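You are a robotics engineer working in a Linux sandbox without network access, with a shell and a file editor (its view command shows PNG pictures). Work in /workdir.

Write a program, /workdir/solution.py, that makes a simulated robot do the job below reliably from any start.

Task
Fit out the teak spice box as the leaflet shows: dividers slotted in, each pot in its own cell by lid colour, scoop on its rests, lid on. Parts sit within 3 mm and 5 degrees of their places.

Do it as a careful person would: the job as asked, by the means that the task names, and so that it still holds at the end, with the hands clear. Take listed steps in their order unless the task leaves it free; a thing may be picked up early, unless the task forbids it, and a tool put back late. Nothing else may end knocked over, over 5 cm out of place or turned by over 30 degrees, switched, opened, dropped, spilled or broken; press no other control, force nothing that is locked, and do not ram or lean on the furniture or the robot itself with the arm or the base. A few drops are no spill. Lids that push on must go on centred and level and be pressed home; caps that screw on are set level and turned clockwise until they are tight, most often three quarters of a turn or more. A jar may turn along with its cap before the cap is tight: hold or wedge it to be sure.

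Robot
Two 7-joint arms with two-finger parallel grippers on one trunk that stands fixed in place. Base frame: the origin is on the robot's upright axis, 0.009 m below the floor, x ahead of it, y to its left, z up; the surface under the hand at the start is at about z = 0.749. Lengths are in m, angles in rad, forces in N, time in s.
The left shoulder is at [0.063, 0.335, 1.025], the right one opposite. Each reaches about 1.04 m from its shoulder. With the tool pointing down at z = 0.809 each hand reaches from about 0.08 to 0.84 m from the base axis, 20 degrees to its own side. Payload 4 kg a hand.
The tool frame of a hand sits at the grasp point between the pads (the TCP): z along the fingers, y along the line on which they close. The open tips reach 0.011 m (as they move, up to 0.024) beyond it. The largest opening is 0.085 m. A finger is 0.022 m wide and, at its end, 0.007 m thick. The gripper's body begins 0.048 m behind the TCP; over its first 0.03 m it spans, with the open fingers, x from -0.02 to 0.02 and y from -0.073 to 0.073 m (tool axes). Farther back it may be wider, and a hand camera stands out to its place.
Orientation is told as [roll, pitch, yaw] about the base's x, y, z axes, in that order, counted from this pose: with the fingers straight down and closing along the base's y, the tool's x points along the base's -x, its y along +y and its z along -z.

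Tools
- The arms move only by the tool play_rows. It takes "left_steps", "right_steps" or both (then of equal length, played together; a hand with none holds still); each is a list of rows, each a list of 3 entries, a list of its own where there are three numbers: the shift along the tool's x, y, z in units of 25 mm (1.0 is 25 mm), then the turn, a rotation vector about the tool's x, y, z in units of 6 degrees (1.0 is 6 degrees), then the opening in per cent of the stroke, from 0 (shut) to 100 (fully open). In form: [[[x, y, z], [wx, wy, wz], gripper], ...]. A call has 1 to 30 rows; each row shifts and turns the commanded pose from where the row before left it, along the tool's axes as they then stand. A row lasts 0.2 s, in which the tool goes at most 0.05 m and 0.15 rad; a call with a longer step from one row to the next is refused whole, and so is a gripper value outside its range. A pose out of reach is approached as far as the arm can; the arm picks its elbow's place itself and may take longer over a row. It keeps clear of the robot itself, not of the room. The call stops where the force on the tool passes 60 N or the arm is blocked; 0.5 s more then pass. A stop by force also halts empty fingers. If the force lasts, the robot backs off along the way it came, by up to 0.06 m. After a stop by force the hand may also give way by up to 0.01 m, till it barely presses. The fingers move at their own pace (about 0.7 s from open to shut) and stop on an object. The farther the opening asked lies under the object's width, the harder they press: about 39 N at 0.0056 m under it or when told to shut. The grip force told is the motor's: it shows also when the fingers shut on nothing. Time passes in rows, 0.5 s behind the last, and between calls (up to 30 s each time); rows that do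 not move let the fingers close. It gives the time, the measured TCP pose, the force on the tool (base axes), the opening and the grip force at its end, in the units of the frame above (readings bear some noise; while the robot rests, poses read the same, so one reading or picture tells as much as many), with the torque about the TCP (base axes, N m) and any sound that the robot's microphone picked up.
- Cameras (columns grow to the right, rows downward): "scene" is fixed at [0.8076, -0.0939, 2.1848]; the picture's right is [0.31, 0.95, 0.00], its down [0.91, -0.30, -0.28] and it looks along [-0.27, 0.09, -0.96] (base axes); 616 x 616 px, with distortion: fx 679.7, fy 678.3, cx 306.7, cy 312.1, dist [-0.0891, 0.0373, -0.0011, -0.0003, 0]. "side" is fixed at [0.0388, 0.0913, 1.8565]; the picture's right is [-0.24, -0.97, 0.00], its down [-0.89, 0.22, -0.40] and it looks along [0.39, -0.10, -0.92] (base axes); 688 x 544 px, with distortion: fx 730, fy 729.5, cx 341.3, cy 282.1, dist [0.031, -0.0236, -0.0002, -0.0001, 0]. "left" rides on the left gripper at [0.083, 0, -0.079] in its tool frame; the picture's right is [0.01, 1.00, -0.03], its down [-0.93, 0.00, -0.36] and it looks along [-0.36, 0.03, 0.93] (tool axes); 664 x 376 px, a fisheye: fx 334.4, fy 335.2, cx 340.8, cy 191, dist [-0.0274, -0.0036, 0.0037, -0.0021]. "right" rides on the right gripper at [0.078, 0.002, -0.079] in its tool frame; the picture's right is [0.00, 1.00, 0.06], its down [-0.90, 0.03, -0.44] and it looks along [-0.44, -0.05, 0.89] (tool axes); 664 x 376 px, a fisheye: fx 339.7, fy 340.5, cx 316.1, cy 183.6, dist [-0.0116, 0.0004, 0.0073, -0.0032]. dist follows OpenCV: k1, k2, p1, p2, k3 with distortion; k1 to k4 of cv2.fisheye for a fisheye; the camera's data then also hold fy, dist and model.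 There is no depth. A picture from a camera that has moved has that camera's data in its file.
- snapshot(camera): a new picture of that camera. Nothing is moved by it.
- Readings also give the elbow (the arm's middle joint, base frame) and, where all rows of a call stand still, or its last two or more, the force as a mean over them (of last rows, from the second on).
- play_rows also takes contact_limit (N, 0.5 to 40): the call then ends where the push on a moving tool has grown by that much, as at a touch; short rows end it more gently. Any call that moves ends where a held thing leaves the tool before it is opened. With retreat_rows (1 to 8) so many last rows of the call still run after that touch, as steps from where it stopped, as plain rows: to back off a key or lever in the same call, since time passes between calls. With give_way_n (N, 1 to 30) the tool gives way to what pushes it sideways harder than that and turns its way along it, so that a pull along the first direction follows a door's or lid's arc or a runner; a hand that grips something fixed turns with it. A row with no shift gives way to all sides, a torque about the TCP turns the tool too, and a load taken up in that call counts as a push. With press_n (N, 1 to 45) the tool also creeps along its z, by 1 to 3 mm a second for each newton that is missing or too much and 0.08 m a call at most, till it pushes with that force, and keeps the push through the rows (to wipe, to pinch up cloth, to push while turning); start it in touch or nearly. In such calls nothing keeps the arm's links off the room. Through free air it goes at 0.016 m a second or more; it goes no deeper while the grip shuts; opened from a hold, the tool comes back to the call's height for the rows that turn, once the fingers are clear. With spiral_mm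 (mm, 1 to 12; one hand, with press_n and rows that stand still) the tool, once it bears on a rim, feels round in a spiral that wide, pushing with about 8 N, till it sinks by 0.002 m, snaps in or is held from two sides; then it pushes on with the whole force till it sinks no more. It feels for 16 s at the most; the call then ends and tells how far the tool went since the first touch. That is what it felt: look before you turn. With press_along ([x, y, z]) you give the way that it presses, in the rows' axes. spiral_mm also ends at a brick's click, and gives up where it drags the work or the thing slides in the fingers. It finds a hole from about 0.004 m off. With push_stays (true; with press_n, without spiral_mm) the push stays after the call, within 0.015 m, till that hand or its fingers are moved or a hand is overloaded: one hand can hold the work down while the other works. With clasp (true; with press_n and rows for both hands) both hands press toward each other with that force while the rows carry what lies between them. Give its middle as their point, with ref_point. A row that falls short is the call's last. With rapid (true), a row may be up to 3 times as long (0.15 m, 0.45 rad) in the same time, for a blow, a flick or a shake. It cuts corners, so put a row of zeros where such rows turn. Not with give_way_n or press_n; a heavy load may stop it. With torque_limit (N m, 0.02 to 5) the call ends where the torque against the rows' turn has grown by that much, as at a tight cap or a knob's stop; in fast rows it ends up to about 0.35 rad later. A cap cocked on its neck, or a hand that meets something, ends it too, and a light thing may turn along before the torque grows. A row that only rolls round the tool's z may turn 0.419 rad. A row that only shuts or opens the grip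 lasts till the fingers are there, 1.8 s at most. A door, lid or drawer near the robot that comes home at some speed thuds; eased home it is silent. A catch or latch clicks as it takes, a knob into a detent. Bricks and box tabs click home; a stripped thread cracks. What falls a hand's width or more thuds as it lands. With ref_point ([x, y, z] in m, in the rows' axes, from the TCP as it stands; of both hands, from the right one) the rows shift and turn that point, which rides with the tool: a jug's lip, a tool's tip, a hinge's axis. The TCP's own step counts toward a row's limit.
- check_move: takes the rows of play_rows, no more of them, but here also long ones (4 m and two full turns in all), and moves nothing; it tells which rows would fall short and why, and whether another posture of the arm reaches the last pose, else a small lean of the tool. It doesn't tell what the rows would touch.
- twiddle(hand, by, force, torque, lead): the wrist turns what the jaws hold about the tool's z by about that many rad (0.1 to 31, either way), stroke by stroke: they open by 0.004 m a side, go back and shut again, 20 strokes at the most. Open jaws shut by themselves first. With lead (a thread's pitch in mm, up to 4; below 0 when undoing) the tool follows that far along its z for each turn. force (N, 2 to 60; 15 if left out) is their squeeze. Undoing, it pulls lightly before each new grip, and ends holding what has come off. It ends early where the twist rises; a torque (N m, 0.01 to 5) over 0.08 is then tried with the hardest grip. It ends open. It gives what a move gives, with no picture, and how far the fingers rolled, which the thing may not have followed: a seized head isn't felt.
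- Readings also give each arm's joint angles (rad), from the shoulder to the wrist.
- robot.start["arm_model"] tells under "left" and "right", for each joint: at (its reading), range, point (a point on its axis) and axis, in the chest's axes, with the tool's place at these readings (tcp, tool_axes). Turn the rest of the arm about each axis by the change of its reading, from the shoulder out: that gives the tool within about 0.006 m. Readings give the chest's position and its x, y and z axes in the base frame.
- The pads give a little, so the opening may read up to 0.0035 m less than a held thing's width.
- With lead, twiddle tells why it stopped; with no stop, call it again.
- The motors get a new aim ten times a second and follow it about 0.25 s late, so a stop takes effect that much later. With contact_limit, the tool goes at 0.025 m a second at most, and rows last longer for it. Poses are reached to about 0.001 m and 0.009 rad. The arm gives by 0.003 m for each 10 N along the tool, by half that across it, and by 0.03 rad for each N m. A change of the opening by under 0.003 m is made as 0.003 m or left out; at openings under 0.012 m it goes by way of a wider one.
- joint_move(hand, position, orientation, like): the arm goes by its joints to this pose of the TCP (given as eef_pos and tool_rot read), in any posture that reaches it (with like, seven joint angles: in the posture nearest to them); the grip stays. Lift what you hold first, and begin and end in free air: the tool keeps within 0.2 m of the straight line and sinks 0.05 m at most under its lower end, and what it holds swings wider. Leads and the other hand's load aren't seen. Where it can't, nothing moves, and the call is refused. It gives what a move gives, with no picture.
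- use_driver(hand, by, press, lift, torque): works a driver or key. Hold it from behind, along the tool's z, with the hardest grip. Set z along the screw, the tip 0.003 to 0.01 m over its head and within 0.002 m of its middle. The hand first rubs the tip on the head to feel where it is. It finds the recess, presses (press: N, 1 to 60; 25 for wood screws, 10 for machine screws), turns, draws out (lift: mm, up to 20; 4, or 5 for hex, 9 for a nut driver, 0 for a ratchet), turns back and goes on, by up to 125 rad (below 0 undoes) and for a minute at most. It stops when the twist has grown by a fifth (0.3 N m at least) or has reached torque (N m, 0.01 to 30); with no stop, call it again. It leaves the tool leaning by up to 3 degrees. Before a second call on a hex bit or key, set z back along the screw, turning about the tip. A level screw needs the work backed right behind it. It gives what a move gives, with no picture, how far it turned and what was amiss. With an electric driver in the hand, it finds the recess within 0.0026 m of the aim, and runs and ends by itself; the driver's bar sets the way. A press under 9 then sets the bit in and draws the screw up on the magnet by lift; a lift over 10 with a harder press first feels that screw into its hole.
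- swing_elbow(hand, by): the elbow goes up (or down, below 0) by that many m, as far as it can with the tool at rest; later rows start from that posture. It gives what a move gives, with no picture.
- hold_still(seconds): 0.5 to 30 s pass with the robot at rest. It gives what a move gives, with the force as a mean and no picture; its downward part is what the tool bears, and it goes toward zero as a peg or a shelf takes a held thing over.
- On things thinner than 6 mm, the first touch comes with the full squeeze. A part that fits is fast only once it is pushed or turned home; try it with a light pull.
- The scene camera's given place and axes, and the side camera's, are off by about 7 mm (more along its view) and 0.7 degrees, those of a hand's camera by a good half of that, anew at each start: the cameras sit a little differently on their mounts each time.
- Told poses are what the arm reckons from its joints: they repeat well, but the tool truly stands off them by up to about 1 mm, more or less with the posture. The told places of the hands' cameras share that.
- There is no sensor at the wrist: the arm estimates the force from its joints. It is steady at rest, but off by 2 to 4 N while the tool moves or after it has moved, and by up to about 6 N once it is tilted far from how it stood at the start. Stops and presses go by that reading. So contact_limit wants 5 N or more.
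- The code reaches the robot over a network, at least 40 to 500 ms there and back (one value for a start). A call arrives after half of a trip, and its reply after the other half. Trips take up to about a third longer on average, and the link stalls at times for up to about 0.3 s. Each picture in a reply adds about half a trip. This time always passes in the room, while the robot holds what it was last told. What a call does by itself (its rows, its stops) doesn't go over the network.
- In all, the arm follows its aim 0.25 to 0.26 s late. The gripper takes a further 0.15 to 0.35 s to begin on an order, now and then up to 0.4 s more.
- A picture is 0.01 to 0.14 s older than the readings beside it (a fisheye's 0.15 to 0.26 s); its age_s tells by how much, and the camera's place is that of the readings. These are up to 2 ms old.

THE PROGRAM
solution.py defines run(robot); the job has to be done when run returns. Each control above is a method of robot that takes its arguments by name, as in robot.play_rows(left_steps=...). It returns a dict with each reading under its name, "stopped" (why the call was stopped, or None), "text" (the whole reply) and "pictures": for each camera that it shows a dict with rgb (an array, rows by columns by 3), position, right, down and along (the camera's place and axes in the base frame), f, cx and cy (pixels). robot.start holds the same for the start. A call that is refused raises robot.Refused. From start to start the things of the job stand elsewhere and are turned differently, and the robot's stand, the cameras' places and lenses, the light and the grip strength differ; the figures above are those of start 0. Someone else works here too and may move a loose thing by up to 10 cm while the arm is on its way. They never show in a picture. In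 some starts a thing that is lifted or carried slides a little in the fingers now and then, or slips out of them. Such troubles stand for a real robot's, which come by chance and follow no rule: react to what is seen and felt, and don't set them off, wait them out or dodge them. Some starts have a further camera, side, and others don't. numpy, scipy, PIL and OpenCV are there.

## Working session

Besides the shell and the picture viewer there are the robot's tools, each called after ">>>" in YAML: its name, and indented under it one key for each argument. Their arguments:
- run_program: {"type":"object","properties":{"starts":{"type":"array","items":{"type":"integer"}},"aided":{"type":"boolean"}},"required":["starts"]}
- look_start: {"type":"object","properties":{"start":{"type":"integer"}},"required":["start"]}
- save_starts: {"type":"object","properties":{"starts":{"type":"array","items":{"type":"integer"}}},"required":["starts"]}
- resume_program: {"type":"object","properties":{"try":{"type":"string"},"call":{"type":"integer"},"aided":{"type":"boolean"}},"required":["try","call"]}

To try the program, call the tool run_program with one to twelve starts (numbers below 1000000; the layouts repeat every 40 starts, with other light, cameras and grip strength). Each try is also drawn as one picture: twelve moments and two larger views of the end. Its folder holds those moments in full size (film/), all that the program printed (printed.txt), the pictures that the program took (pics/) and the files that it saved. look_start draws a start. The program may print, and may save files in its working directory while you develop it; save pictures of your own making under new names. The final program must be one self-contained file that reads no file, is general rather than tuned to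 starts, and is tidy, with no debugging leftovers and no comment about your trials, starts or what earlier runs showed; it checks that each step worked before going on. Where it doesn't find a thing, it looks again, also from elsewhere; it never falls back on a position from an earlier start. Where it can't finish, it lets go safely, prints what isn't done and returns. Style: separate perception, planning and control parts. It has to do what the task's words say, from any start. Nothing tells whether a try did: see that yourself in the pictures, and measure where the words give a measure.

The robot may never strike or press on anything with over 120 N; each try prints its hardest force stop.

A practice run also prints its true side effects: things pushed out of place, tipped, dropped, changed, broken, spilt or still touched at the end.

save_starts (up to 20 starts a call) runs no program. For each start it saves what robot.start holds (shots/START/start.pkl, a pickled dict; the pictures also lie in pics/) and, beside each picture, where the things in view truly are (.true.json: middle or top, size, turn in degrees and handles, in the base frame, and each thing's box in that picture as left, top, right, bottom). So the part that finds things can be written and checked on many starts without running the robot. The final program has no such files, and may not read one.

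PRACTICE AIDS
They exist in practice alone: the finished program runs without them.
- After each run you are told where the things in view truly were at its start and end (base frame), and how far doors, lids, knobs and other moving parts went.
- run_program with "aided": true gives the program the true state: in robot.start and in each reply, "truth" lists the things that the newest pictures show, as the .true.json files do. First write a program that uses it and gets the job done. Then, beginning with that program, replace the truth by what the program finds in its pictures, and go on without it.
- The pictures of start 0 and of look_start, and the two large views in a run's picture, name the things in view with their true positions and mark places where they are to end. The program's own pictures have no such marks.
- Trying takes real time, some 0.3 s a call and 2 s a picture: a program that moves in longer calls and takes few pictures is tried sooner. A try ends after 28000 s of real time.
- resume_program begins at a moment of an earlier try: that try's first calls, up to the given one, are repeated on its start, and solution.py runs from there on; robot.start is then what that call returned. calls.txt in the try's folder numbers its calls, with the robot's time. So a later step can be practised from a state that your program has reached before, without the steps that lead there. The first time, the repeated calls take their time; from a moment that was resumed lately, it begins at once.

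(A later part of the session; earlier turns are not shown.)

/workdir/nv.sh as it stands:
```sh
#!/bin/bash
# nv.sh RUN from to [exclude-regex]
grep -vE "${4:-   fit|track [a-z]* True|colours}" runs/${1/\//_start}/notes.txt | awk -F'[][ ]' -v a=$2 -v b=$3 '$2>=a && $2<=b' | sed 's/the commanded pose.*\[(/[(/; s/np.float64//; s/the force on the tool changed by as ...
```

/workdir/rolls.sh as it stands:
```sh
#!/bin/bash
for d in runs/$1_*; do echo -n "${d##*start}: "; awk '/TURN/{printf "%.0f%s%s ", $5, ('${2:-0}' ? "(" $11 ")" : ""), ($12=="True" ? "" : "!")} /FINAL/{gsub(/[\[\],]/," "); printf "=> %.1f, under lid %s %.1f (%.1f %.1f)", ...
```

>>> run_program:
  starts: [295,296,297,298,300,303,304,305,307,308,310,311]

```text
start 295: the program ran to its end; ended at 1293 s after 505 calls; force stops 0; side effects: none; picture: runs/038_start295/film.png
truly, at the start (base frame, m): teak spice box middle [0.471, -0.008, 0.752], turned -92.0 degrees; short divider middle [0.268, -0.297, 0.753], turned 89.0 degrees; short divider middle [0.302, -0.298, 0.753], turned 89.0 degrees; short divider middle [0.336, -0.298, 0.753], turned 89.0 degrees; long divider middle [0.334, 0.313, 0.753], turned 83.0 degrees; long divider middle [0.371, 0.298, 0.753], turned 91.0 degrees; turmeric pot middle [0.597, 0.189, 0.768], turned 73.0 degrees; pepper pot middle [0.479, 0.27, 0.768], turned -68.0 degrees; chilli pot middle [0.621, 0.329, 0.768], turned 3.0 degrees; salt pot middle [0.477, 0.398, 0.768], turned -144.0 degrees; cardamom pot middle [0.47, 0.202, 0.768], turned 46.0 degrees; urad dal pot middle [0.579, 0.424, 0.768], turned 62.0 degrees; cloves pot middle [0.541, 0.328, 0.768], turned 97.0 degrees; toor dal pot middle [0.464, 0.328, 0.768], turned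 -85.0 degrees; cumin pot middle [0.625, 0.263, 0.768], turned 51.0 degrees; hing pot middle [0.636, 0.389, 0.768], turned -101.0 degrees
truly, at the end (base frame, m): teak spice box middle [0.471, -0.008, 0.752], turned -92.0 degrees; short divider middle [0.486, -0.009, 0.755], turned -2.0 degrees; short divider middle [0.484, -0.065, 0.755], turned -2.0 degrees; short divider middle [0.488, 0.048, 0.755], turned 178.0 degrees; long divider middle [0.457, -0.008, 0.755], turned -92.0 degrees; long divider middle [0.514, -0.01, 0.755], turned 88.0 degrees; turmeric pot middle [0.546, 0.073, 0.77], turned 56.0 degrees; pepper pot middle [0.544, 0.016, 0.77], turned -85.0 degrees; chilli pot middle [0.542, -0.04, 0.77], turned -14.0 degrees; salt pot middle [0.54, -0.097, 0.77], turned 169.0 degrees; cardamom pot middle [0.489, 0.076, 0.77], turned 28.0 degrees; urad dal pot middle [0.488, 0.019, 0.77], turned 28.0 degrees; cloves pot middle [0.485, -0.037, 0.77], turned 64.0 degrees; toor dal pot middle [0.482, -0.095, 0.77], turned -117.0 degrees; cumin pot middle [0.433, 0.079, 0.77], turned 34.0 degrees; hing pot middle [0.43, 0.021, 0.77], turned -133.0 degrees
[505] the spice box is fitted out
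[505] real 1717 cpu 125 elbow (0.3511, 125)

start 296: the program ran to its end; ended at 1432 s after 591 calls; force stops 0; side effects: none; picture: runs/038_start296/film.png
truly, at the start (base frame, m): teak spice box middle [0.693, 0.007, 0.758], turned -80.0 degrees; short divider middle [0.495, -0.316, 0.759], turned 86.0 degrees; short divider middle [0.529, -0.318, 0.759], turned 86.0 degrees; short divider middle [0.563, -0.321, 0.759], turned 86.0 degrees; long divider middle [0.45, 0.288, 0.758], turned 94.0 degrees; long divider middle [0.484, 0.29, 0.758], turned 94.0 degrees; turmeric pot middle [0.731, 0.333, 0.774], turned -95.0 degrees; pepper pot middle [0.663, 0.352, 0.774], turned -24.0 degrees; chilli pot middle [0.731, 0.261, 0.774], turned -108.0 degrees; salt pot middle [0.591, 0.254, 0.774], turned -40.0 degrees; cardamom pot middle [0.593, 0.318, 0.774], turned -164.0 degrees; urad dal pot middle [0.666, 0.462, 0.77], turned -36.0 degrees; cloves pot middle [0.668, 0.289, 0.774], turned -10.0 degrees; toor dal pot middle [0.571, 0.183, 0.774], turned 173.0 degrees; cumin pot middle [0.661, 0.205, 0.774], turned -119.0 degrees; hing pot middle [0.754, 0.435, 0.774], turned 43.0 degrees
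truly, at the end (base frame, m): teak spice box middle [0.693, 0.007, 0.758], turned -80.0 degrees; short divider middle [0.708, 0.009, 0.76], turned 10.0 degrees; short divider middle [0.717, -0.047, 0.76], turned 10.0 degrees; short divider middle [0.698, 0.065, 0.76], turned 10.0 degrees; long divider middle [0.68, 0.004, 0.76], turned 100.0 degrees; long divider middle [0.735, 0.014, 0.76], turned -80.0 degrees; turmeric pot middle [0.749, 0.102, 0.776], turned -119.0 degrees; pepper pot middle [0.759, 0.048, 0.776], turned -47.0 degrees; chilli pot middle [0.769, -0.008, 0.776], turned -113.0 degrees; salt pot middle [0.778, -0.064, 0.776], turned -61.0 degrees; cardamom pot middle [0.693, 0.093, 0.776], turned 176.0 degrees; urad dal pot middle [0.704, 0.037, 0.776], turned -102.0 degrees; cloves pot middle [0.712, -0.019, 0.776], turned -29.0 degrees; toor dal pot middle [0.722, -0.076, 0.776], turned 152.0 degrees; cumin pot middle [0.638, 0.084, 0.776], turned -124.0 degrees; hing pot middle [0.647, 0.026, 0.776], turned 23.0 degrees
[59] right short divider: it is not between the fingers
[137] left short divider: it is not between the fingers
[422] teal pot: it is not between the fingers
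[591] the spice box is fitted out
[591] real 1960 cpu 199 elbow (0.3881, 78)

start 297: the program ran to its end; ended at 1160 s after 536 calls; force stops 0; side effects: none; picture: runs/038_start297/film.png
truly, at the start (base frame, m): teak spice box middle [0.613, -0.061, 0.764], turned -78.0 degrees; short divider middle [0.394, -0.382, 0.765], turned 93.0 degrees; short divider middle [0.428, -0.38, 0.765], turned 93.0 degrees; short divider middle [0.462, -0.378, 0.765], turned 93.0 degrees; long divider middle [0.403, 0.258, 0.765], turned 92.0 degrees; long divider middle [0.437, 0.26, 0.765], turned 92.0 degrees; turmeric pot middle [0.625, 0.146, 0.78], turned 150.0 degrees; pepper pot middle [0.611, 0.235, 0.78], turned 133.0 degrees; chilli pot middle [0.718, 0.317, 0.78], turned 64.0 degrees; salt pot middle [0.701, 0.161, 0.78], turned -143.0 degrees; cardamom pot middle [0.532, 0.239, 0.78], turned 20.0 degrees; urad dal pot middle [0.693, 0.22, 0.78], turned 153.0 degrees; cloves pot middle [0.615, 0.376, 0.78], turned 18.0 degrees; toor dal pot middle [0.554, 0.369, 0.78], turned 112.0 degrees; cumin pot middle [0.529, 0.304, 0.78], turned -11.0 degrees; hing pot middle [0.526, 0.154, 0.78], turned 150.0 degrees
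truly, at the end (base frame, m): teak spice box middle [0.613, -0.061, 0.764], turned -78.0 degrees; short divider middle [0.639, -0.114, 0.767], turned -168.0 degrees; short divider middle [0.627, -0.059, 0.767], turned -168.0 degrees; short divider middle [0.616, -0.004, 0.767], turned -168.0 degrees; long divider middle [0.599, -0.065, 0.767], turned 102.0 degrees; long divider middle [0.655, -0.054, 0.767], turned 102.0 degrees; turmeric pot middle [0.667, 0.036, 0.782], turned 133.0 degrees; pepper pot middle [0.677, -0.02, 0.782], turned 115.0 degrees; chilli pot middle [0.688, -0.076, 0.782], turned 45.0 degrees; salt pot middle [0.7, -0.131, 0.782], turned -146.0 degrees; cardamom pot middle [0.61, 0.023, 0.782], turned 0.0 degrees; urad dal pot middle [0.623, -0.032, 0.782], turned 135.0 degrees; cloves pot middle [0.635, -0.086, 0.782], turned 13.0 degrees; toor dal pot middle [0.644, -0.142, 0.782], turned 49.0 degrees; cumin pot middle [0.555, 0.013, 0.782], turned -31.0 degrees; hing pot middle [0.566, -0.043, 0.782], turned 147.0 degrees
[325] green pot: it is not between the fingers
[536] the spice box is fitted out
[536] real 1586 cpu 130 elbow (0.3251, 124)

start 298: the program ran to its end; ended at 1203 s after 519 calls; force stops 0; side effects: none; picture: runs/038_start298/film.png
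truly, at the start (base frame, m): teak spice box middle [0.626, -0.026, 0.768], turned -88.0 degrees; short divider middle [0.448, -0.351, 0.769], turned 92.0 degrees; short divider middle [0.486, -0.35, 0.769], turned 92.0 degrees; short divider middle [0.51, -0.35, 0.769], turned 93.0 degrees; long divider middle [0.413, 0.271, 0.769], turned 92.0 degrees; long divider middle [0.451, 0.273, 0.769], turned 92.0 degrees; turmeric pot middle [0.64, 0.305, 0.785], turned 99.0 degrees; pepper pot middle [0.712, 0.34, 0.785], turned 128.0 degrees; chilli pot middle [0.573, 0.408, 0.785], turned -142.0 degrees; salt pot middle [0.745, 0.162, 0.785], turned -137.0 degrees; cardamom pot middle [0.638, 0.389, 0.785], turned -14.0 degrees; urad dal pot middle [0.645, 0.227, 0.785], turned -22.0 degrees; cloves pot middle [0.718, 0.415, 0.785], turned 118.0 degrees; toor dal pot middle [0.553, 0.319, 0.785], turned -51.0 degrees; cumin pot middle [0.588, 0.142, 0.785], turned 14.0 degrees; hing pot middle [0.563, 0.251, 0.785], turned -86.0 degrees
truly, at the end (base frame, m): teak spice box middle [0.626, -0.026, 0.768], turned -88.0 degrees; short divider middle [0.644, -0.088, 0.771], turned -178.0 degrees; short divider middle [0.642, -0.026, 0.771], turned -178.0 degrees; short divider middle [0.64, 0.037, 0.771], turned 2.0 degrees; long divider middle [0.611, -0.027, 0.771], turned 92.0 degrees; long divider middle [0.673, -0.025, 0.771], turned 92.0 degrees; turmeric pot middle [0.702, 0.07, 0.788], turned 86.0 degrees; pepper pot middle [0.704, 0.008, 0.788], turned 97.0 degrees; chilli pot middle [0.705, -0.054, 0.788], turned 175.0 degrees; salt pot middle [0.708, -0.118, 0.788], turned -151.0 degrees; cardamom pot middle [0.638, 0.068, 0.788], turned -40.0 degrees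; urad dal pot middle [0.642, 0.005, 0.788], turned -35.0 degrees; cloves pot middle [0.645, -0.056, 0.788], turned 89.0 degrees; toor dal pot middle [0.646, -0.119, 0.788], turned -77.0 degrees; cumin pot middle [0.575, 0.066, 0.788], turned 5.0 degrees; hing pot middle [0.579, 0.003, 0.788], turned -99.0 degrees
[519] the spice box is fitted out
[519] real 1654 cpu 107 elbow (0.358, 123)

start 300: the program ran to its end; ended at 116 s after 39 calls; force stops 0; side effects: none; picture: runs/038_start300/film.png
truly, at the start (base frame, m): teak spice box middle [0.6, -0.03, 0.759], turned -96.0 degrees; short divider middle [0.387, -0.309, 0.76], turned 88.0 degrees; short divider middle [0.421, -0.31, 0.76], turned 88.0 degrees; short divider middle [0.454, -0.312, 0.76], turned 88.0 degrees; long divider middle [0.427, 0.279, 0.76], turned 92.0 degrees; long divider middle [0.46, 0.28, 0.76], turned 92.0 degrees; turmeric pot middle [0.718, 0.401, 0.775], turned -19.0 degrees; pepper pot middle [0.581, 0.168, 0.775], turned 25.0 degrees; chilli pot middle [0.651, 0.245, 0.775], turned -69.0 degrees; salt pot middle [0.579, 0.245, 0.775], turned 128.0 degrees; cardamom pot middle [0.7, 0.184, 0.775], turned 25.0 degrees; urad dal pot middle [0.717, 0.315, 0.775], turned -174.0 degrees; cloves pot middle [0.641, 0.179, 0.775], turned 159.0 degrees; toor dal pot middle [0.56, 0.307, 0.775], turned 17.0 degrees; cumin pot middle [0.64, 0.302, 0.775], turned 71.0 degrees; hing pot middle [0.716, 0.245, 0.775], turned 116.0 degrees
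truly, at the end (base frame, m): teak spice box middle [0.6, -0.03, 0.759], turned -96.0 degrees; short divider middle [0.387, -0.309, 0.76], turned 88.0 degrees; short divider middle [0.421, -0.31, 0.76], turned 88.0 degrees; short divider middle [0.454, -0.312, 0.76], turned 88.0 degrees; long divider middle [0.427, 0.279, 0.76], turned 92.0 degrees; long divider middle [0.46, 0.28, 0.76], turned 92.0 degrees; turmeric pot middle [0.718, 0.401, 0.775], turned -19.0 degrees; pepper pot middle [0.581, 0.168, 0.775], turned 25.0 degrees; chilli pot middle [0.651, 0.245, 0.775], turned -69.0 degrees; salt pot middle [0.579, 0.245, 0.775], turned 128.0 degrees; cardamom pot middle [0.7, 0.184, 0.775], turned 25.0 degrees; urad dal pot middle [0.717, 0.315, 0.775], turned -174.0 degrees; cloves pot middle [0.641, 0.179, 0.775], turned 159.0 degrees; toor dal pot middle [0.56, 0.307, 0.775], turned 17.0 degrees; cumin pot middle [0.64, 0.302, 0.775], turned 71.0 degrees; hing pot middle [0.716, 0.245, 0.775], turned 116.0 degrees
[37] the leaflet could not be read
[39] not done: everything
[39] real 167 cpu 14 elbow (0.304, 34)

start 303: the program ran to its end; ended at 1232 s after 504 calls; force stops 0; side effects: none; picture: runs/038_start303/film.png
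truly, at the start (base frame, m): teak spice box middle [0.585, -0.023, 0.769], turned -93.0 degrees; short divider middle [0.376, -0.343, 0.77], turned 85.0 degrees; short divider middle [0.409, -0.345, 0.77], turned 85.0 degrees; short divider middle [0.441, -0.348, 0.77], turned 85.0 degrees; long divider middle [0.4, 0.258, 0.77], turned 97.0 degrees; long divider middle [0.428, 0.247, 0.77], turned 93.0 degrees; turmeric pot middle [0.619, 0.236, 0.784], turned 179.0 degrees; pepper pot middle [0.606, 0.176, 0.784], turned 25.0 degrees; chilli pot middle [0.679, 0.254, 0.784], turned 18.0 degrees; salt pot middle [0.539, 0.238, 0.784], turned -2.0 degrees; cardamom pot middle [0.541, 0.179, 0.784], turned -72.0 degrees; urad dal pot middle [0.519, 0.3, 0.784], turned 13.0 degrees; cloves pot middle [0.674, 0.19, 0.784], turned -18.0 degrees; toor dal pot middle [0.673, 0.389, 0.784], turned -97.0 degrees; cumin pot middle [0.594, 0.304, 0.784], turned -55.0 degrees; hing pot middle [0.525, 0.376, 0.784], turned -150.0 degrees
truly, at the end (base frame, m): teak spice box middle [0.585, -0.023, 0.769], turned -93.0 degrees; short divider middle [0.596, -0.078, 0.772], turned -3.0 degrees; short divider middle [0.599, -0.024, 0.772], turned -3.0 degrees; short divider middle [0.602, 0.03, 0.772], turned -3.0 degrees; long divider middle [0.626, -0.026, 0.772], turned 87.0 degrees; long divider middle [0.572, -0.023, 0.772], turned 87.0 degrees; turmeric pot middle [0.658, 0.053, 0.786], turned 161.0 degrees; pepper pot middle [0.656, -0.001, 0.786], turned 6.0 degrees; chilli pot middle [0.653, -0.055, 0.786], turned 0.0 degrees; salt pot middle [0.649, -0.109, 0.786], turned -19.0 degrees; cardamom pot middle [0.604, 0.057, 0.786], turned -90.0 degrees; urad dal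 pot middle [0.6, 0.002, 0.786], turned -4.0 degrees; cloves pot middle [0.598, -0.052, 0.786], turned -36.0 degrees; toor dal pot middle [0.595, -0.105, 0.786], turned -131.0 degrees; cumin pot middle [0.55, 0.059, 0.786], turned -72.0 degrees; hing pot middle [0.547, 0.006, 0.786], turned 178.0 degrees
[504] the spice box is fitted out
[504] real 1643 cpu 110 elbow (0.342, 44)

start 304: the program ran to its end; ended at 1158 s after 523 calls; force stops 0; side effects: none; picture: runs/038_start304/film.png
truly, at the start (base frame, m): teak spice box middle [0.641, 0.098, 0.753], turned -88.0 degrees; short divider middle [0.485, -0.247, 0.754], turned 92.0 degrees; short divider middle [0.513, -0.247, 0.754], turned 99.0 degrees; short divider middle [0.536, -0.245, 0.754], turned 99.0 degrees; long divider middle [0.419, 0.384, 0.754], turned 96.0 degrees; long divider middle [0.451, 0.399, 0.754], turned 96.0 degrees; turmeric pot middle [0.72, 0.3, 0.769], turned -89.0 degrees; pepper pot middle [0.634, 0.502, 0.769], turned 147.0 degrees; chilli pot middle [0.702, 0.404, 0.769], turned 80.0 degrees; salt pot middle [0.639, 0.361, 0.769], turned -68.0 degrees; cardamom pot middle [0.547, 0.375, 0.769], turned 43.0 degrees; urad dal pot middle [0.652, 0.296, 0.769], turned -22.0 degrees; cloves pot middle [0.544, 0.44, 0.769], turned -120.0 degrees; toor dal pot middle [0.573, 0.299, 0.769], turned -19.0 degrees; cumin pot middle [0.691, 0.523, 0.769], turned 63.0 degrees; hing pot middle [0.696, 0.465, 0.769], turned 129.0 degrees
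truly, at the end (base frame, m): teak spice box middle [0.641, 0.098, 0.753], turned -88.0 degrees; short divider middle [0.657, 0.042, 0.756], turned 2.0 degrees; short divider middle [0.655, 0.098, 0.756], turned 2.0 degrees; short divider middle [0.653, 0.153, 0.756], turned 2.0 degrees; long divider middle [0.683, 0.098, 0.756], turned 92.0 degrees; long divider middle [0.628, 0.097, 0.756], turned 92.0 degrees; turmeric pot middle [0.708, 0.183, 0.771], turned -102.0 degrees; pepper pot middle [0.709, 0.127, 0.771], turned 119.0 degrees; chilli pot middle [0.713, 0.072, 0.771], turned 51.0 degrees; salt pot middle [0.713, 0.017, 0.771], turned -96.0 degrees; cardamom pot middle [0.651, 0.181, 0.771], turned 14.0 degrees; urad dal pot middle [0.655, 0.126, 0.771], turned -35.0 degrees; cloves pot middle [0.657, 0.071, 0.771], turned -178.0 degrees; toor dal pot middle [0.659, 0.014, 0.771], turned -32.0 degrees; cumin pot middle [0.598, 0.18, 0.771], turned 35.0 degrees; hing pot middle [0.6, 0.124, 0.771], turned 131.0 degrees
[523] the spice box is fitted out
[523] real 1577 cpu 120 elbow (0.4001, 134)

start 305: the program ran to its end; ended at 1074 s after 503 calls; force stops 0; side effects: none; picture: runs/038_start305/film.png
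truly, at the start (base frame, m): teak spice box middle [0.697, 0.042, 0.76], turned -86.0 degrees; short divider middle [0.56, -0.33, 0.761], turned 99.0 degrees; short divider middle [0.597, -0.324, 0.761], turned 100.0 degrees; short divider middle [0.635, -0.318, 0.761], turned 100.0 degrees; long divider middle [0.475, 0.339, 0.761], turned -83.0 degrees; long divider middle [0.513, 0.344, 0.761], turned 97.0 degrees; turmeric pot middle [0.615, 0.491, 0.778], turned -104.0 degrees; pepper pot middle [0.715, 0.398, 0.778], turned -103.0 degrees; chilli pot middle [0.804, 0.249, 0.778], turned 161.0 degrees; salt pot middle [0.631, 0.391, 0.778], turned -94.0 degrees; cardamom pot middle [0.689, 0.485, 0.778], turned -92.0 degrees; urad dal pot middle [0.779, 0.489, 0.778], turned 139.0 degrees; cloves pot middle [0.705, 0.323, 0.778], turned -101.0 degrees; toor dal pot middle [0.784, 0.416, 0.778], turned 35.0 degrees; cumin pot middle [0.647, 0.261, 0.778], turned -24.0 degrees; hing pot middle [0.617, 0.324, 0.778], turned 177.0 degrees
truly, at the end (base frame, m): teak spice box middle [0.697, 0.042, 0.76], turned -86.0 degrees; short divider middle [0.713, 0.043, 0.763], turned 4.0 degrees; short divider middle [0.717, -0.02, 0.763], turned 4.0 degrees; short divider middle [0.709, 0.105, 0.763], turned 4.0 degrees; long divider middle [0.744, 0.045, 0.763], turned 94.0 degrees; long divider middle [0.682, 0.04, 0.763], turned 94.0 degrees; turmeric pot middle [0.77, 0.14, 0.78], turned -145.0 degrees; pepper pot middle [0.772, 0.078, 0.78], turned -128.0 degrees; chilli pot middle [0.777, 0.017, 0.78], turned 151.0 degrees; salt pot middle [0.782, -0.049, 0.78], turned -121.0 degrees; cardamom pot middle [0.707, 0.136, 0.78], turned -102.0 degrees; urad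 dal pot middle [0.711, 0.075, 0.78], turned 113.0 degrees; cloves pot middle [0.717, 0.011, 0.78], turned -128.0 degrees; toor dal pot middle [0.72, -0.052, 0.78], turned 8.0 degrees; cumin pot middle [0.645, 0.132, 0.78], turned -35.0 degrees; hing pot middle [0.648, 0.069, 0.78], turned 166.0 degrees
[503] the spice box is fitted out
[503] real 1506 cpu 97 elbow (0.3919, 146)

start 307: the program ran to its end; ended at 1257 s after 565 calls; force stops 0; side effects: none; picture: runs/038_start307/film.png
truly, at the start (base frame, m): teak spice box middle [0.599, 0.01, 0.768], turned -91.0 degrees; short divider middle [0.444, -0.327, 0.769], turned 95.0 degrees; short divider middle [0.48, -0.323, 0.769], turned 95.0 degrees; short divider middle [0.51, -0.311, 0.769], turned 100.0 degrees; long divider middle [0.406, 0.336, 0.769], turned 95.0 degrees; long divider middle [0.43, 0.336, 0.769], turned 95.0 degrees; turmeric pot middle [0.713, 0.228, 0.785], turned 50.0 degrees; pepper pot middle [0.566, 0.22, 0.785], turned 103.0 degrees; chilli pot middle [0.7, 0.465, 0.785], turned -70.0 degrees; salt pot middle [0.679, 0.398, 0.785], turned 139.0 degrees; cardamom pot middle [0.536, 0.491, 0.785], turned -123.0 degrees; urad dal pot middle [0.551, 0.392, 0.785], turned -135.0 degrees; cloves pot middle [0.614, 0.458, 0.785], turned 179.0 degrees; toor dal pot middle [0.642, 0.31, 0.785], turned 91.0 degrees; cumin pot middle [0.631, 0.221, 0.785], turned -135.0 degrees; hing pot middle [0.558, 0.296, 0.785], turned -130.0 degrees
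truly, at the end (base frame, m): teak spice box middle [0.599, 0.01, 0.768], turned -91.0 degrees; short divider middle [0.615, 0.009, 0.771], turned 179.0 degrees; short divider middle [0.614, -0.051, 0.771], turned 179.0 degrees; short divider middle [0.616, 0.07, 0.771], turned 179.0 degrees; long divider middle [0.645, 0.009, 0.771], turned 89.0 degrees; long divider middle [0.585, 0.009, 0.771], turned 89.0 degrees; turmeric pot middle [0.678, 0.099, 0.787], turned 34.0 degrees; pepper pot middle [0.677, 0.04, 0.787], turned 90.0 degrees; chilli pot middle [0.677, -0.021, 0.787], turned -101.0 degrees; salt pot middle [0.675, -0.083, 0.787], turned 157.0 degrees; cardamom pot middle [0.616, 0.1, 0.787], turned -154.0 degrees; urad dal pot middle [0.616, 0.04, 0.787], turned -166.0 degrees; cloves pot middle [0.616, -0.021, 0.787], turned 148.0 degrees; toor dal pot middle [0.614, -0.082, 0.787], turned 76.0 degrees; cumin pot middle [0.556, 0.102, 0.787], turned -152.0 degrees; hing pot middle [0.555, 0.04, 0.787], turned -146.0 degrees
[187] blue pot: the fingers met something on their way down
[565] the spice box is fitted out
[565] real 1693 cpu 148 elbow (0.3851, 124)

start 308: the program ran to its end; ended at 1513 s after 570 calls; force stops 0; side effects: none; picture: runs/038_start308/film.png
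truly, at the start (base frame, m): teak spice box middle [0.468, -0.036, 0.769], turned -96.0 degrees; short divider middle [0.244, -0.325, 0.77], turned 79.0 degrees; short divider middle [0.28, -0.332, 0.77], turned 79.0 degrees; short divider middle [0.302, -0.339, 0.77], turned 79.0 degrees; long divider middle [0.311, 0.293, 0.77], turned 87.0 degrees; long divider middle [0.363, 0.289, 0.77], turned 84.0 degrees; turmeric pot middle [0.457, 0.33, 0.787], turned -63.0 degrees; pepper pot middle [0.621, 0.168, 0.787], turned 41.0 degrees; chilli pot middle [0.476, 0.4, 0.787], turned 84.0 degrees; salt pot middle [0.617, 0.325, 0.787], turned -63.0 degrees; cardamom pot middle [0.624, 0.258, 0.787], turned -85.0 degrees; urad dal pot middle [0.554, 0.327, 0.787], turned -80.0 degrees; cloves pot middle [0.565, 0.398, 0.787], turned 144.0 degrees; toor dal pot middle [0.45, 0.264, 0.787], turned -66.0 degrees; cumin pot middle [0.476, 0.153, 0.787], turned -52.0 degrees; hing pot middle [0.627, 0.396, 0.787], turned 29.0 degrees
truly, at the end (base frame, m): teak spice box middle [0.468, -0.036, 0.769], turned -96.0 degrees; short divider middle [0.477, -0.097, 0.772], turned -6.0 degrees; short divider middle [0.49, 0.023, 0.772], turned -6.0 degrees; short divider middle [0.483, -0.037, 0.772], turned -6.0 degrees; long divider middle [0.454, -0.034, 0.772], turned 84.0 degrees; long divider middle [0.514, -0.041, 0.772], turned 84.0 degrees; turmeric pot middle [0.553, 0.045, 0.789], turned -84.0 degrees; pepper pot middle [0.547, -0.013, 0.789], turned 19.0 degrees; chilli pot middle [0.541, -0.074, 0.789], turned 48.0 degrees; salt pot middle [0.532, -0.134, 0.789], turned -100.0 degrees; cardamom pot middle [0.494, 0.051, 0.789], turned -106.0 degrees; urad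 dal pot middle [0.487, -0.008, 0.789], turned -100.0 degrees; cloves pot middle [0.48, -0.067, 0.789], turned 106.0 degrees; toor dal pot middle [0.474, -0.128, 0.789], turned -103.0 degrees; cumin pot middle [0.434, 0.059, 0.789], turned -58.0 degrees; hing pot middle [0.428, -0.001, 0.789], turned -7.0 degrees
[106] left short divider: it is not between the fingers
[570] the spice box is fitted out
[570] real 2102 cpu 251 elbow (0.335, 40)

start 310: the program ran to its end; ended at 1204 s after 537 calls; force stops 0; side effects: none; picture: runs/038_start310/film.png
truly, at the start (base frame, m): teak spice box middle [0.512, 0.037, 0.764], turned -88.0 degrees; short divider middle [0.34, -0.313, 0.765], turned 98.0 degrees; short divider middle [0.374, -0.308, 0.765], turned 98.0 degrees; short divider middle [0.408, -0.303, 0.765], turned 98.0 degrees; long divider middle [0.291, 0.319, 0.765], turned 93.0 degrees; long divider middle [0.311, 0.322, 0.765], turned 94.0 degrees; turmeric pot middle [0.565, 0.321, 0.78], turned -22.0 degrees; pepper pot middle [0.551, 0.445, 0.78], turned -9.0 degrees; chilli pot middle [0.495, 0.373, 0.78], turned -93.0 degrees; salt pot middle [0.4, 0.437, 0.78], turned 67.0 degrees; cardamom pot middle [0.426, 0.282, 0.78], turned 40.0 degrees; urad dal pot middle [0.498, 0.491, 0.777], turned -75.0 degrees; cloves pot middle [0.523, 0.227, 0.78], turned -161.0 degrees; toor dal pot middle [0.419, 0.364, 0.78], turned 84.0 degrees; cumin pot middle [0.57, 0.384, 0.78], turned 76.0 degrees; hing pot middle [0.501, 0.29, 0.78], turned 141.0 degrees
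truly, at the end (base frame, m): teak spice box middle [0.512, 0.037, 0.764], turned -88.0 degrees; short divider middle [0.527, 0.037, 0.767], turned -178.0 degrees; short divider middle [0.529, -0.019, 0.767], turned -178.0 degrees; short divider middle [0.525, 0.094, 0.767], turned -178.0 degrees; long divider middle [0.555, 0.039, 0.767], turned 92.0 degrees; long divider middle [0.499, 0.036, 0.767], turned 92.0 degrees; turmeric pot middle [0.58, 0.124, 0.782], turned -3.0 degrees; pepper pot middle [0.582, 0.068, 0.782], turned -39.0 degrees; chilli pot middle [0.585, 0.011, 0.782], turned -122.0 degrees; salt pot middle [0.587, -0.046, 0.782], turned 24.0 degrees; cardamom pot middle [0.523, 0.122, 0.782], turned 28.0 degrees; urad dal pot middle [0.525, 0.065, 0.782], turned -125.0 degrees; cloves pot middle [0.528, 0.008, 0.782], turned -174.0 degrees; toor dal pot middle [0.53, -0.048, 0.782], turned 56.0 degrees; cumin pot middle [0.466, 0.12, 0.782], turned 50.0 degrees; hing pot middle [0.469, 0.063, 0.782], turned 127.0 degrees
[244] yellow pot: the fingers met something on their way down
[537] the spice box is fitted out
[537] real 1719 cpu 202 elbow (0.4148, 135)

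start 311: the program ran to its end; ended at 1656 s after 641 calls; force stops 0; side effects: none; picture: runs/038_start311/film.png
truly, at the start (base frame, m): teak spice box middle [0.576, 0.01, 0.75], turned -93.0 degrees; short divider middle [0.427, -0.361, 0.751], turned 98.0 degrees; short divider middle [0.447, -0.357, 0.751], turned 99.0 degrees; short divider middle [0.48, -0.352, 0.751], turned 99.0 degrees; long divider middle [0.35, 0.319, 0.751], turned 93.0 degrees; long divider middle [0.382, 0.32, 0.751], turned 93.0 degrees; turmeric pot middle [0.474, 0.217, 0.766], turned 63.0 degrees; pepper pot middle [0.644, 0.226, 0.766], turned -171.0 degrees; chilli pot middle [0.559, 0.295, 0.766], turned -111.0 degrees; salt pot middle [0.626, 0.37, 0.766], turned 160.0 degrees; cardamom pot middle [0.553, 0.233, 0.766], turned 65.0 degrees; urad dal pot middle [0.473, 0.285, 0.766], turned 179.0 degrees; cloves pot middle [0.561, 0.438, 0.766], turned -36.0 degrees; toor dal pot middle [0.545, 0.355, 0.766], turned 95.0 degrees; cumin pot middle [0.487, 0.373, 0.766], turned -33.0 degrees; hing pot middle [0.62, 0.429, 0.766], turned 19.0 degrees
truly, at the end (base frame, m): teak spice box middle [0.576, 0.01, 0.75], turned -93.0 degrees; short divider middle [0.593, 0.063, 0.753], turned 177.0 degrees; short divider middle [0.587, -0.045, 0.753], turned 177.0 degrees; short divider middle [0.59, 0.009, 0.753], turned 177.0 degrees; long divider middle [0.562, 0.01, 0.753], turned 87.0 degrees; long divider middle [0.617, 0.007, 0.753], turned 87.0 degrees; turmeric pot middle [0.648, 0.088, 0.767], turned 45.0 degrees; pepper pot middle [0.647, 0.034, 0.767], turned 171.0 degrees; chilli pot middle [0.643, -0.022, 0.767], turned -129.0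 degrees; salt pot middle [0.641, -0.075, 0.767], turned 158.0 degrees; cardamom pot middle [0.594, 0.091, 0.767], turned 46.0 degrees; urad dal pot middle [0.591, 0.036, 0.767], turned 161.0 degrees; cloves pot middle [0.588, -0.017, 0.767], turned -69.0 degrees; toor dal pot middle [0.587, -0.072, 0.767], turned 76.0 degrees; cumin pot middle [0.54, 0.094, 0.767], turned -66.0 degrees; hing pot middle [0.537, 0.039, 0.767], turned -13.0 degrees
[73] middle short divider: it is no longer where it was
[126] left short divider: it is not between the fingers
[153] left short divider: it is not between the fingers
[180] left short divider: it is not between the fingers
[641] the spice box is fitted out
[641] real 2361 cpu 490 elbow (0.3801, 91)
```

```bash
cd /workdir && ./nv.sh 038/300 0 40 | cut -c1-220; grep -n snapshot runs/038_start300/calls.txt | tail -4; ./rolls.sh 038 | cut -c1-220; cat src/e_scene.py
```

```text
[28 76s] calibrate [599.81 -30.27 739.05] -6.15 0.8884 box sup 0.75 0.75/175 0.73/164 0.69/173 0.72/152 0.68/176 0.75/158 0.75/173 0.71/173 0.78/158 0.72/175 0.76/164 0.78/173 {'left': array
[28 76s] leaflet True leaflet sup 0.90 0.85/37 0.81/38 0.81/26 0.74/11 0.81/16 0.61/6 0.79/24 0.81/23 0.66/8 0.83/19 0.74/11 0.80/22
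[30 87s] leaflet True leaflet sup 0.88 0.88/58
[32 91s] leaflet True leaflet sup 0.89 0.89/55
[37 108s] leaflet True leaflet sup 0.88 0.88/51
[37 108s] PRINT the leaflet could not be read
[39 116s] PRINT not done: everything
[39 116s] PRINT real 167 cpu 14 elbow (0.304, 34)
28:28 75.8 s snapshot
30:30 87.4 s snapshot
32:32 91.5 s snapshot
37:37 108.0 s snapshot
295: -10 => 0.3, under lid True -4.7 (0.4 -0.5)
296: -11 => 0.1, under lid True 1.5 (0.0 0.6)
297: 6 => -2.8, under lid True -3.6 (0.0 0.9)
298: 23 11 => -0.5, under lid True -4.2 (-0.3 -0.5)
300: 
303: 13 => -2.5, under lid True -0.7 (-0.8 -0.3)
304: 8 => -1.5, under lid True 0.1 (0.3 0.7)
305: 5 => -1.0, under lid True -1.9 (0.7 0.5)
307: 11 -10 -4 => 0.8, under lid True 2.2 (0.5 -0.1)
308: -4 -7 -4 => 0.4, under lid True 1.0 (-0.6 -0.2)
310: -6 => 0.2, under lid True -1.5 (0.3 0.5)
311: -9 -6 -9 4 7 => 1.2, under lid True -0.3 (1.4 0.5)


# ======================================================================================
# Perception: the things on the table
# ======================================================================================

TABLE_GUESS = 0.742
SILL_DEPTH, SILL_HEIGHTS = 57, (112, 133)       # in mm from the wall and the table
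SURE = {BOX: 0.48, POT: 0.48, SHORT: 0.6, LONG: 0.6, SCOOP: 0.48, LID: 0.5, LEAFLET: 0.65}     # least support


@dataclass
class Rests:
    """Ways in which a part may lie: any of the heights over the table (mm) with any of the rolls and pitches."""
    heights: tuple
    rolls: tuple = (0,)
    pitches: tuple = (0,)

    def poses(self, part, table):
        for height, roll, pitch in itertools.product(self.heights, self.rolls, self.pitches):
            laid = replace(part, frame=turned(pitch * DEG * EX) @ turned(roll * DEG * EY))
            yield replace(part, frame=raised(laid.frame, table + height * MM - laid.lowest()))


@dataclass
class Search:
    """How a shape is sought."""
    rests: list
    turns: np.ndarray       # about the upright, in degrees
    play: tuple             # what is left to the fit: shift (mm), turn and tilt (degrees)
    tries: int              # how many guesses are fitted
    least: float            # the merit that a find needs
    sides: tuple = (0,)     # rolls that look alike from afar


LAID_OUT = {
    POT: Search([Rests([10])], np.zeros(1), ((2, 2, 3), 4, 6), 4, 0.56),
    SCOOP: Search([Rests([6, 13])], np.arange(0, 360, 2), ((2, 5, 2), 1, (2, 10)), 6, 0.5),
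    LID: Search([Rests([8])], np.arange(-45, 45, 3), (2.5, 1, 0.8), 4, 0.52),
    **dict.fromkeys(DIVIDERS, Search([Rests([8])], np.arange(-45, 45, 1.2), ((2, 5, 2), 1, (1, 2)), 4, 0.62))}
FALLEN = {
    POT: Search([Rests((1, 10, 20, 30, 41, 53, 66), (0, 25, 48, 70, 90, 110, 132, 155, 180)), Rests((-9,), (90,))],
                np.arange(0, 360, 10), ((2.5, 2.5, 4), 5, 8), 44, 0.56, (0, 180)),
    SCOOP: Search([Rests(range(-2, 76, 8), (0,), range(-24, 25, 8))],
                  np.arange(0, 360, 4), ((2, 5, 3), 2, (3, 10)), 19, 0.52),
    LID: Search([Rests((0, 8, 18, 29, 40), (-5, 0, 5), range(-15, 16, 5))],
                np.arange(-45, 45, 2.5), ((3, 3, 4), 1, 2), 12, 0.55),
    **dict.fromkeys(DIVIDERS, Search(
        [Rests((0, 8, 16, 28, 40), range(0, 180, 30)), Rests((2, 10, 22, 40), (0, 90), (-9, -4, 4, 9)),
         Rests((2, 10), (60, 90, 120), (-19, -14, 14, 19)), Rests((22, 50, 64), (90,))],
        np.arange(-90, 90, 2.5), ((2.5, 6, 4), 1.2, (2, 10)), 30, 0.6, (0, 180)))}
APART = {POT: 0.025, LID: 0.05, SCOOP: (0.008, 0.03), SHORT: (0.005, 0.06), LONG: (0.005, 0.06)}


def resting_play(thing, shift, turn, tilt):
    """The freedom of a thing that lies on something, in level axes through its middle or a standing pot's top."""
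    pivot = thing.core()[-1] if thing.shape is POT and is_standing(thing) else thing.middle
    level = pose(pivot, rotation(heading(np.cross(thing.frame[:3, 1], EZ)) * EZ))
    return Play([thing], shift, (*np.broadcast_to(tilt, 2), turn), pivot=inverse(thing.frame) @ level)


def is_standing(part):
    return lean(part.frame) < 25 * DEG


def find_box(views, centre, half):
    """The box as the best of the views shows it, its size still rough; or None."""
    found = []
    for view in views:
        chart = Chart([view], centre, half, 3 * MM)
        guesses = [next(chart.sweep(Thing(BOX, pose(TABLE_GUESS * EZ), scale), np.arange(-36, 37, 3) * DEG, 1, 0.03))
                   for scale in np.arange(0.82, 1.08, 0.035)]
        score, box = max(guesses, key=lambda guess: guess[0])
        if fit([box], [view], [Play([box], (4, 4, 2), (0, 0, 1.5), 0.02)]).support(box) > SURE[BOX]:
            found.append((score, box))
    return max(found, key=lambda guess: guess[0])[1] if found else None


def calibrate(box, views):
    """Fits the box and its size together with how each camera really sits. Gives the cameras' corrections, or None."""
    mounts = {camera: Play([view for view in views if view.camera == camera], (4, 4, 15), 0.5)
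              for camera in sorted({view.camera for view in views})}
    plays = [Play([box], 15, (0.02, 0.02, 3), 0.05), *mounts.values()]
    for view in views:
        told = view.frame
        fit([box], [view], [Play([view], (7, 7, 12), 0.5)], reach=round(8 / length(view.eye - box.middle)))
        plays.append(Play([view], 0.3, 0.05))
        plays[-1].used[:6] = difference(inverse(told) @ view.frame, pose()) / plays[-1].spread[:6]
    for _ in range(2):
        match = fit([box], views, plays, reach=3)
    strays = [length(play.used) for play in plays[1 + len(mounts):]]
    if min(match.support(box, view) for view in views) < 0.8 * SURE[BOX] or max(strays) > 8:
        return None
    return {camera: nudged(pose(), play.used * play.spread) for camera, play in mounts.items()}


def name_colours(colours):
    """Gives each colour a lid colour of its own. Also tells how far the worst one is off."""
    colours, known = np.array(colours), np.array(list(LID_COLOURS.values()), float)
    if len(colours) > 8:
        colours = (colours - colours.mean(0)) / colours.std(0) * known.std(0) + known.mean(0)
    gaps = colours[:, None] - known
    costs = length(gaps - 0.6 * gaps.mean(-1, keepdims=True))
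    rows, columns = linear_sum_assignment(costs ** 2)
    return [list(LID_COLOURS)[column] for column in columns], costs[rows, columns].max()


def colour_at(points, views, others=Solids()):
    """The colour that the views mostly show at the points, or None. Brighter views may hold glare and count less."""
    seen = [(view, view.sees(points, others)) for view in views if len(points)]
    enough = max([6] + [mask.sum() for _, mask in seen]) / 2
    found = [np.median(view.colours(view.pixels(points[mask])), 0) for view, mask in seen if mask.sum() > enough]
    return np.mean(sorted(found, key=min)[:(len(found) + 1) // 2], 0) if found else None


def shades(pot):
    """Its lid's colour as it was seen, perhaps with glare, and as such lids mostly look."""
    return tuple(pot.colour), LID_COLOURS[pot.label]


def is_another(pot, colour):
    """Whether the colour seen on its lid shows that this is not the pot it was taken for."""
    return colour is not None and is_standing(pot) and all(shade_gap(colour, shade) > 55 for shade in shades(pot))


def spread_out(things, distance):
    """The things, less those within the distance of an earlier one."""
    kept = []
    for thing in things:
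        if all(length((thing.middle - other.middle)[:2]) > distance for other in kept):
            kept.append(thing)
    return kept


class Scene:
    """What is known of the box, the leaflet and the parts."""

    def __init__(self, box):
        self.box, self.leaflet, self.parts, self.places = box, None, [], []
        self.left_edge = box.middle[1] + 0.68
        self.lost = []          # pots that were known and are missing now
        self.homes = []         # the parts as they were laid out
        self.bumps = Solids()   # where the fingers met something unknown
        self.fumbles = []       # the widths of the holds that failed since a part was last lifted

    @property
    def table(self):
        return self.box.frame[2, 3]

    def others(self, thing=None):
        return [other for other in (self.box, self.leaflet, *self.parts) if other not in (None, thing)]

    def at_wall(self, *blocks):
        """The blocks, counted from the foot of the wall that runs along the table's left edge."""
        edge = max([self.left_edge] + [part.solids().skin()[:, 1].max() for part in self.parts])
        return Solids(block((-2000, 2000), *spans) for spans in blocks).placed(pose((0, edge, self.table)))

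    def tall_things(self):
        """The leaflet, the wall and its window sill."""
        wall = self.at_wall(((0, 100), (0, 2000)), ((-SILL_DEPTH, 0), SILL_HEIGHTS))
        return wall + solids_of(filter(None, [self.leaflet]))

    def nook(self):
        """The space under the window sill."""
        return self.at_wall(((-SILL_DEPTH, 0), (0, SILL_HEIGHTS[0])))

    def fixtures(self):
        """All that the fingers have to keep clear of besides the box and the parts."""
        holders = [HOLDERS[home.shape].placed(home.frame, home.scale) for home in self.homes
                   if home.shape in HOLDERS and is_standing(home)]
        return sum(holders, self.tall_things() + self.bumps)

    def free_level(self):
        """A height that is clear of the filled box and of all parts."""
        tops = [part.solids().skin()[:, 2].max() + 0.006 for part in self.parts]
        return max(tops + [self.table + (FLOOR + POT_HEIGHT) * self.box.scale * MM + 0.012])

    def part_at(self, place):
        return next((part for part in self.parts if place.has(part, self.box)), None)

    def empty_places(self):
        return [place for place in self.places if not self.part_at(place)]

    def loose(self):
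        seated = [self.part_at(place) for place in self.places]
        return [part for part in self.parts if part not in seated]

    def of_shape(self, shape):
        return [part for part in self.parts if part.shape is shape]

    def missing(self):
        return {shape: count - len(self.of_shape(shape)) for shape, count in KIT.items()
                if count > len(self.of_shape(shape))}

    def is_in_box(self, part):
        return bool((np.abs(carry(inverse(self.box.frame), part.middle)[:2]) < 0.122 * self.box.scale).all())

    def is_on_rests(self, part):
        """Whether this is the scoop and lies on its rests, though perhaps rolled or shifted along them."""
        core = carry(inverse(self.box.frame), part.core()) / (self.box.scale * MM)
        off_line = length(core[:, ::2] - [TROUGH_X, SCOOP_AXIS_Z]).max()
        return part.shape is SCOOP and off_line < 5 and core[0, 1] < core[-1, 1]

    def move_box(self, frame, held=None):
        """Takes the box to be at the frame, with all that lies in it."""
        for part in self.parts:
            if part is not held and self.is_in_box(part):
                part.frame = frame @ inverse(self.box.frame) @ part.frame
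        self.box.frame = frame

    def box_with_dividers(self):
        """The box as one thing with the top edges of its dividers."""
        edges, solids = [BOX.edges], BOX.solids
        for place in (place for place in self.places if place.shape in DIVIDERS):
            frame = twins(pose(np.multiply(place.position, MM)), place.shape)[0]
            tops = place.shape.edges[place.shape.edges[:, 2] > (DIVIDER_HEIGHT - 1) * MM]
            edges.append(np.c_[carry(frame, tops[:, :3]), tops[:, 3:] @ frame[:3, :3].T])
            solids += place.shape.solids.placed(frame)
        return replace(self.box, shape=replace(BOX, edges=np.vstack(edges), solids=solids))

    def find_leaflet(self, views):
        chart = Chart(views, self.box.middle + 0.25 * EX, (0.3, 0.48), 3 * MM)
        standing = Thing(LEAFLET, pose((self.table + 5 * MM) * EZ, rotation(-60 * DEG * EY)), 1.0)
        for _, leaflet in chart.sweep(standing, np.arange(-36, 37, 2) * DEG, 4, (0.015, 0.03)):
            if fit([leaflet], views, [Play([leaflet], 6, 2, 0.005)], reach=16).support(leaflet) > SURE[LEAFLET]:
                self.leaflet = leaflet
                return True
        return False

    def read_leaflet(self, view):
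        """The lid colours of the filled box in the leaflet: rows from the back, each from the right; or None."""
        lids = [np.array([146.4, -74.0, 0]) + np.array([[-12.41, 1.86], [1.86, 13.92], [0, 0]]) @ cell
                for cell in itertools.product(range(3), range(4))]
        spots = [self.leaflet.points(lid + ring(1.5, 0, 8)[:, :3] / MM) for lid in lids]
        if not view.sees(np.vstack(spots)).all():
            return None
        names, worst = name_colours([colour_at(spot, [view]) for spot in spots])
        return names if worst < 50 else None

    def track(self, thing, views, shift=(2.5, 2.5, 0.5)):
        """Brings a resting thing's pose up to date. Tells whether it is there; None if the views don't show."""
        trial, others = replace(thing), self.others(thing)
        tilt = {POT: 1.5, SHORT: (0.3, 1.5), LONG: (0.3, 1.5), SCOOP: (1, 5), LID: 0.3, BOX: 0.02}[thing.shape]
        if thing.shape is POT:
            fit([trial], views, [resting_play(trial, shift, 1.0, 2.0)], others, reach=16)
            if lean(trial.frame) < 2.5 * DEG:
                trial.frame, tilt = pose(trial.middle - POT_HEIGHT / 2 * trial.scale * MM * EZ), 0.05
        trials = [trial.rolled(roll * DEG) for roll in ((0, 12, -12, 28, -28) if thing.shape is SCOOP else (0,))]
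        match, trial = max(((fit([one], views, [resting_play(one, shift, 1.0, tilt)], others, reach=16), one)
                            for one in trials), key=lambda found: found[0].support(found[1]))
        if len(match.found(trial)) < 12:
            return None
        has_moved = length((trial.middle - thing.middle)[:2]) > 3 * MM
        may_be_swapped = thing.shape is POT and has_moved and not self.is_in_box(thing)
        colour = colour_at(trial.swatch(), views, solids_of(others)) if may_be_swapped else None
        if match.support(trial) < 0.9 * SURE[thing.shape] or is_another(thing, colour):
            return False
        if thing is self.box:
            self.move_box(trial.frame)
        thing.frame = trial.frame
        return True

    def seek_box(self, views, held=None):
        chart = Chart(views, self.box.middle, 0.34, 3 * MM)
        for _, box in chart.sweep(self.box, np.arange(-45, 46, 3) * DEG, 3, 0.03):
            before = self.box.frame
            if fit([box], views, [Play([box], (4, 4, 0.3), (0, 0, 1.5))]).support(box) > 0.6 * SURE[BOX]:
                self.move_box(box.frame, held)
                if self.track(self.box, views, (2.5, 2.5, 0.2)):
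                    return True
                self.move_box(before, held)
        return False

    def review(self, views, centre, radius):
        """Brings the box and the loose parts round the centre up to date. Tells whether the box was seen."""
        box_seen = self.track(self.box, views, (2.5, 2.5, 0.2))
        if box_seen is False:
            box_seen = self.seek_box(views)
        for part in self.loose():
            if length((part.middle - centre)[:2]) < radius and self.track(part, views) is False:
                self.lose(part)
        return bool(box_seen)

    def lose(self, part):
        self.parts.remove(part)
        if part.shape is POT:
            self.lost.append(part)

    def seek(self, shapes, chart, searches):
        """Adds the missing parts of the shapes that the chart shows."""
        for shape in filter(self.missing().get, shapes):
            for merit, part in self.finds(shape, chart, searches[shape]):
                if shape in self.missing() and merit > searches[shape].least and not self.clashes(part):
                    self._add(part, chart.views)

    def leads(self, shape, chart):
        """What on the chart deserves a closer look for a missing part of the shape."""
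        search = FALLEN[shape]
        likely = [part for merit, part in self.finds(shape, chart, search) if merit > search.least - 0.08]
        return spread_out(likely, 0.05)[:self.missing()[shape] + 1]

    def finds(self, shape, chart, search):
        """What on the chart may be a missing part of the shape, the likeliest first: a list of (merit, part)."""
        known, wanted, tried, found = solids_of(self.others()), self.missing()[shape], [], []
        for _, part in sorted(self._guesses(chart, shape, search), key=lambda guess: -guess[0]):
            alike = sum(length(part.middle - middle) < 20 * MM and abs(lean(part.frame) - angle) < 15 * DEG
                        for middle, angle in tried)
            if len(tried) < wanted + search.tries and alike < 3 and not self.clashes(part, known):
                tried.append((part.middle, lean(part.frame)))
                found += [self._examine(part.rolled(roll * DEG), chart.views, search, known) for roll in search.sides]
        found.sort(key=lambda item: -item[0])
        rolls = {POT: (0,), LID: (0,), SCOOP: range(0, 360, 24)}.get(shape, (0, 20, -20))
        for (_, part), roll in itertools.product(found[:wanted + search.tries // 10], rolls):
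            found.append(self._examine(part.rolled(roll * DEG), chart.views, search, known))
        return sorted(found, key=lambda item: -item[0])

    def _palette(self, shape):
        """The colours that a missing part of the shape may have, as far as they are known."""
        lost = self.lost if len(self.lost) == self.missing().get(POT) else []
        return {LID: (), POT: sum(map(shades, lost), ())}.get(shape, (LIGHT_WOOD,))

    def _guesses(self, chart, shape, search):
        for rests in search.rests:
            for part in rests.poses(Thing(shape, pose(), self.box.scale), self.table):
                turns = [0] if shape is POT and math.sin(lean(part.frame)) < 0.1 else search.turns * DEG
                yield from chart.sweep(part, turns, KIT[shape] + 5, APART[shape], self._palette(shape))

    def _examine(self, part, views, search, known):
        """Fits a guess, and gives its support less what speaks against it."""
        match = fit([part], views, [resting_play(part, *search.play)], self.others(), 12)
        colour, palette = colour_at(part.swatch(), views, known), self._palette(part.shape)
        strange = 0.0 if not palette else 0.6 if colour is None else 1 - likeness(colour, palette)
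        expected = {SHORT: 160, LONG: 160, SCOOP: 60 * len(views)}.get(part.shape, 80)
        hidden = max(0.0, 1 - len(match.found(part)) / expected)
        sunk = part.lowest() < self.table - 3 * MM and part.middle[1] < self.left_edge - 0.04
        tipping = part.shape in DIVIDERS and 4 * DEG < lean(part.frame) < 35 * DEG
        doubts = 0.12 * strange + 0.4 * hidden + 0.2 * sunk + 0.09 * tipping - 0.02 * is_standing(part)
        return match.support(part) - doubts, part

    def clashes(self, part, known=None):
        """Whether the part would lie within the things that are known."""
        known = (known or solids_of(self.others())).near(part.middle, 0.15)
        least = 12 * MM if part.shape is POT else 1.5 * MM
        return any((known.distance(part.core() + up * MM * part.frame[:3, 2]) < least).mean() > 0.35
                   for up in ((-9, 0, 9) if part.shape in DIVIDERS else (0,)))

    def _add(self, part, views):
        self.parts.append(part)
        if part.shape is not POT:
            return
        colour = colour_at(part.swatch(), views, solids_of(self.others()))
        part.colour = np.full(3, 128.0) if colour is None else colour
        if len(self.of_shape(POT) + self.lost) > KIT[POT]:
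            old = min(self.lost,
                      key=lambda old: 5 * shade_gap(part.colour, old.colour) + length(part.colour - old.colour))
            self.lost.remove(old)
            if not is_another(replace(old, frame=part.frame), colour):
                part.colour = old.colour
        pots = self.of_shape(POT) + self.lost
        for pot, name in zip(pots, name_colours([pot.colour for pot in pots])[0]):
            pot.label = name
```

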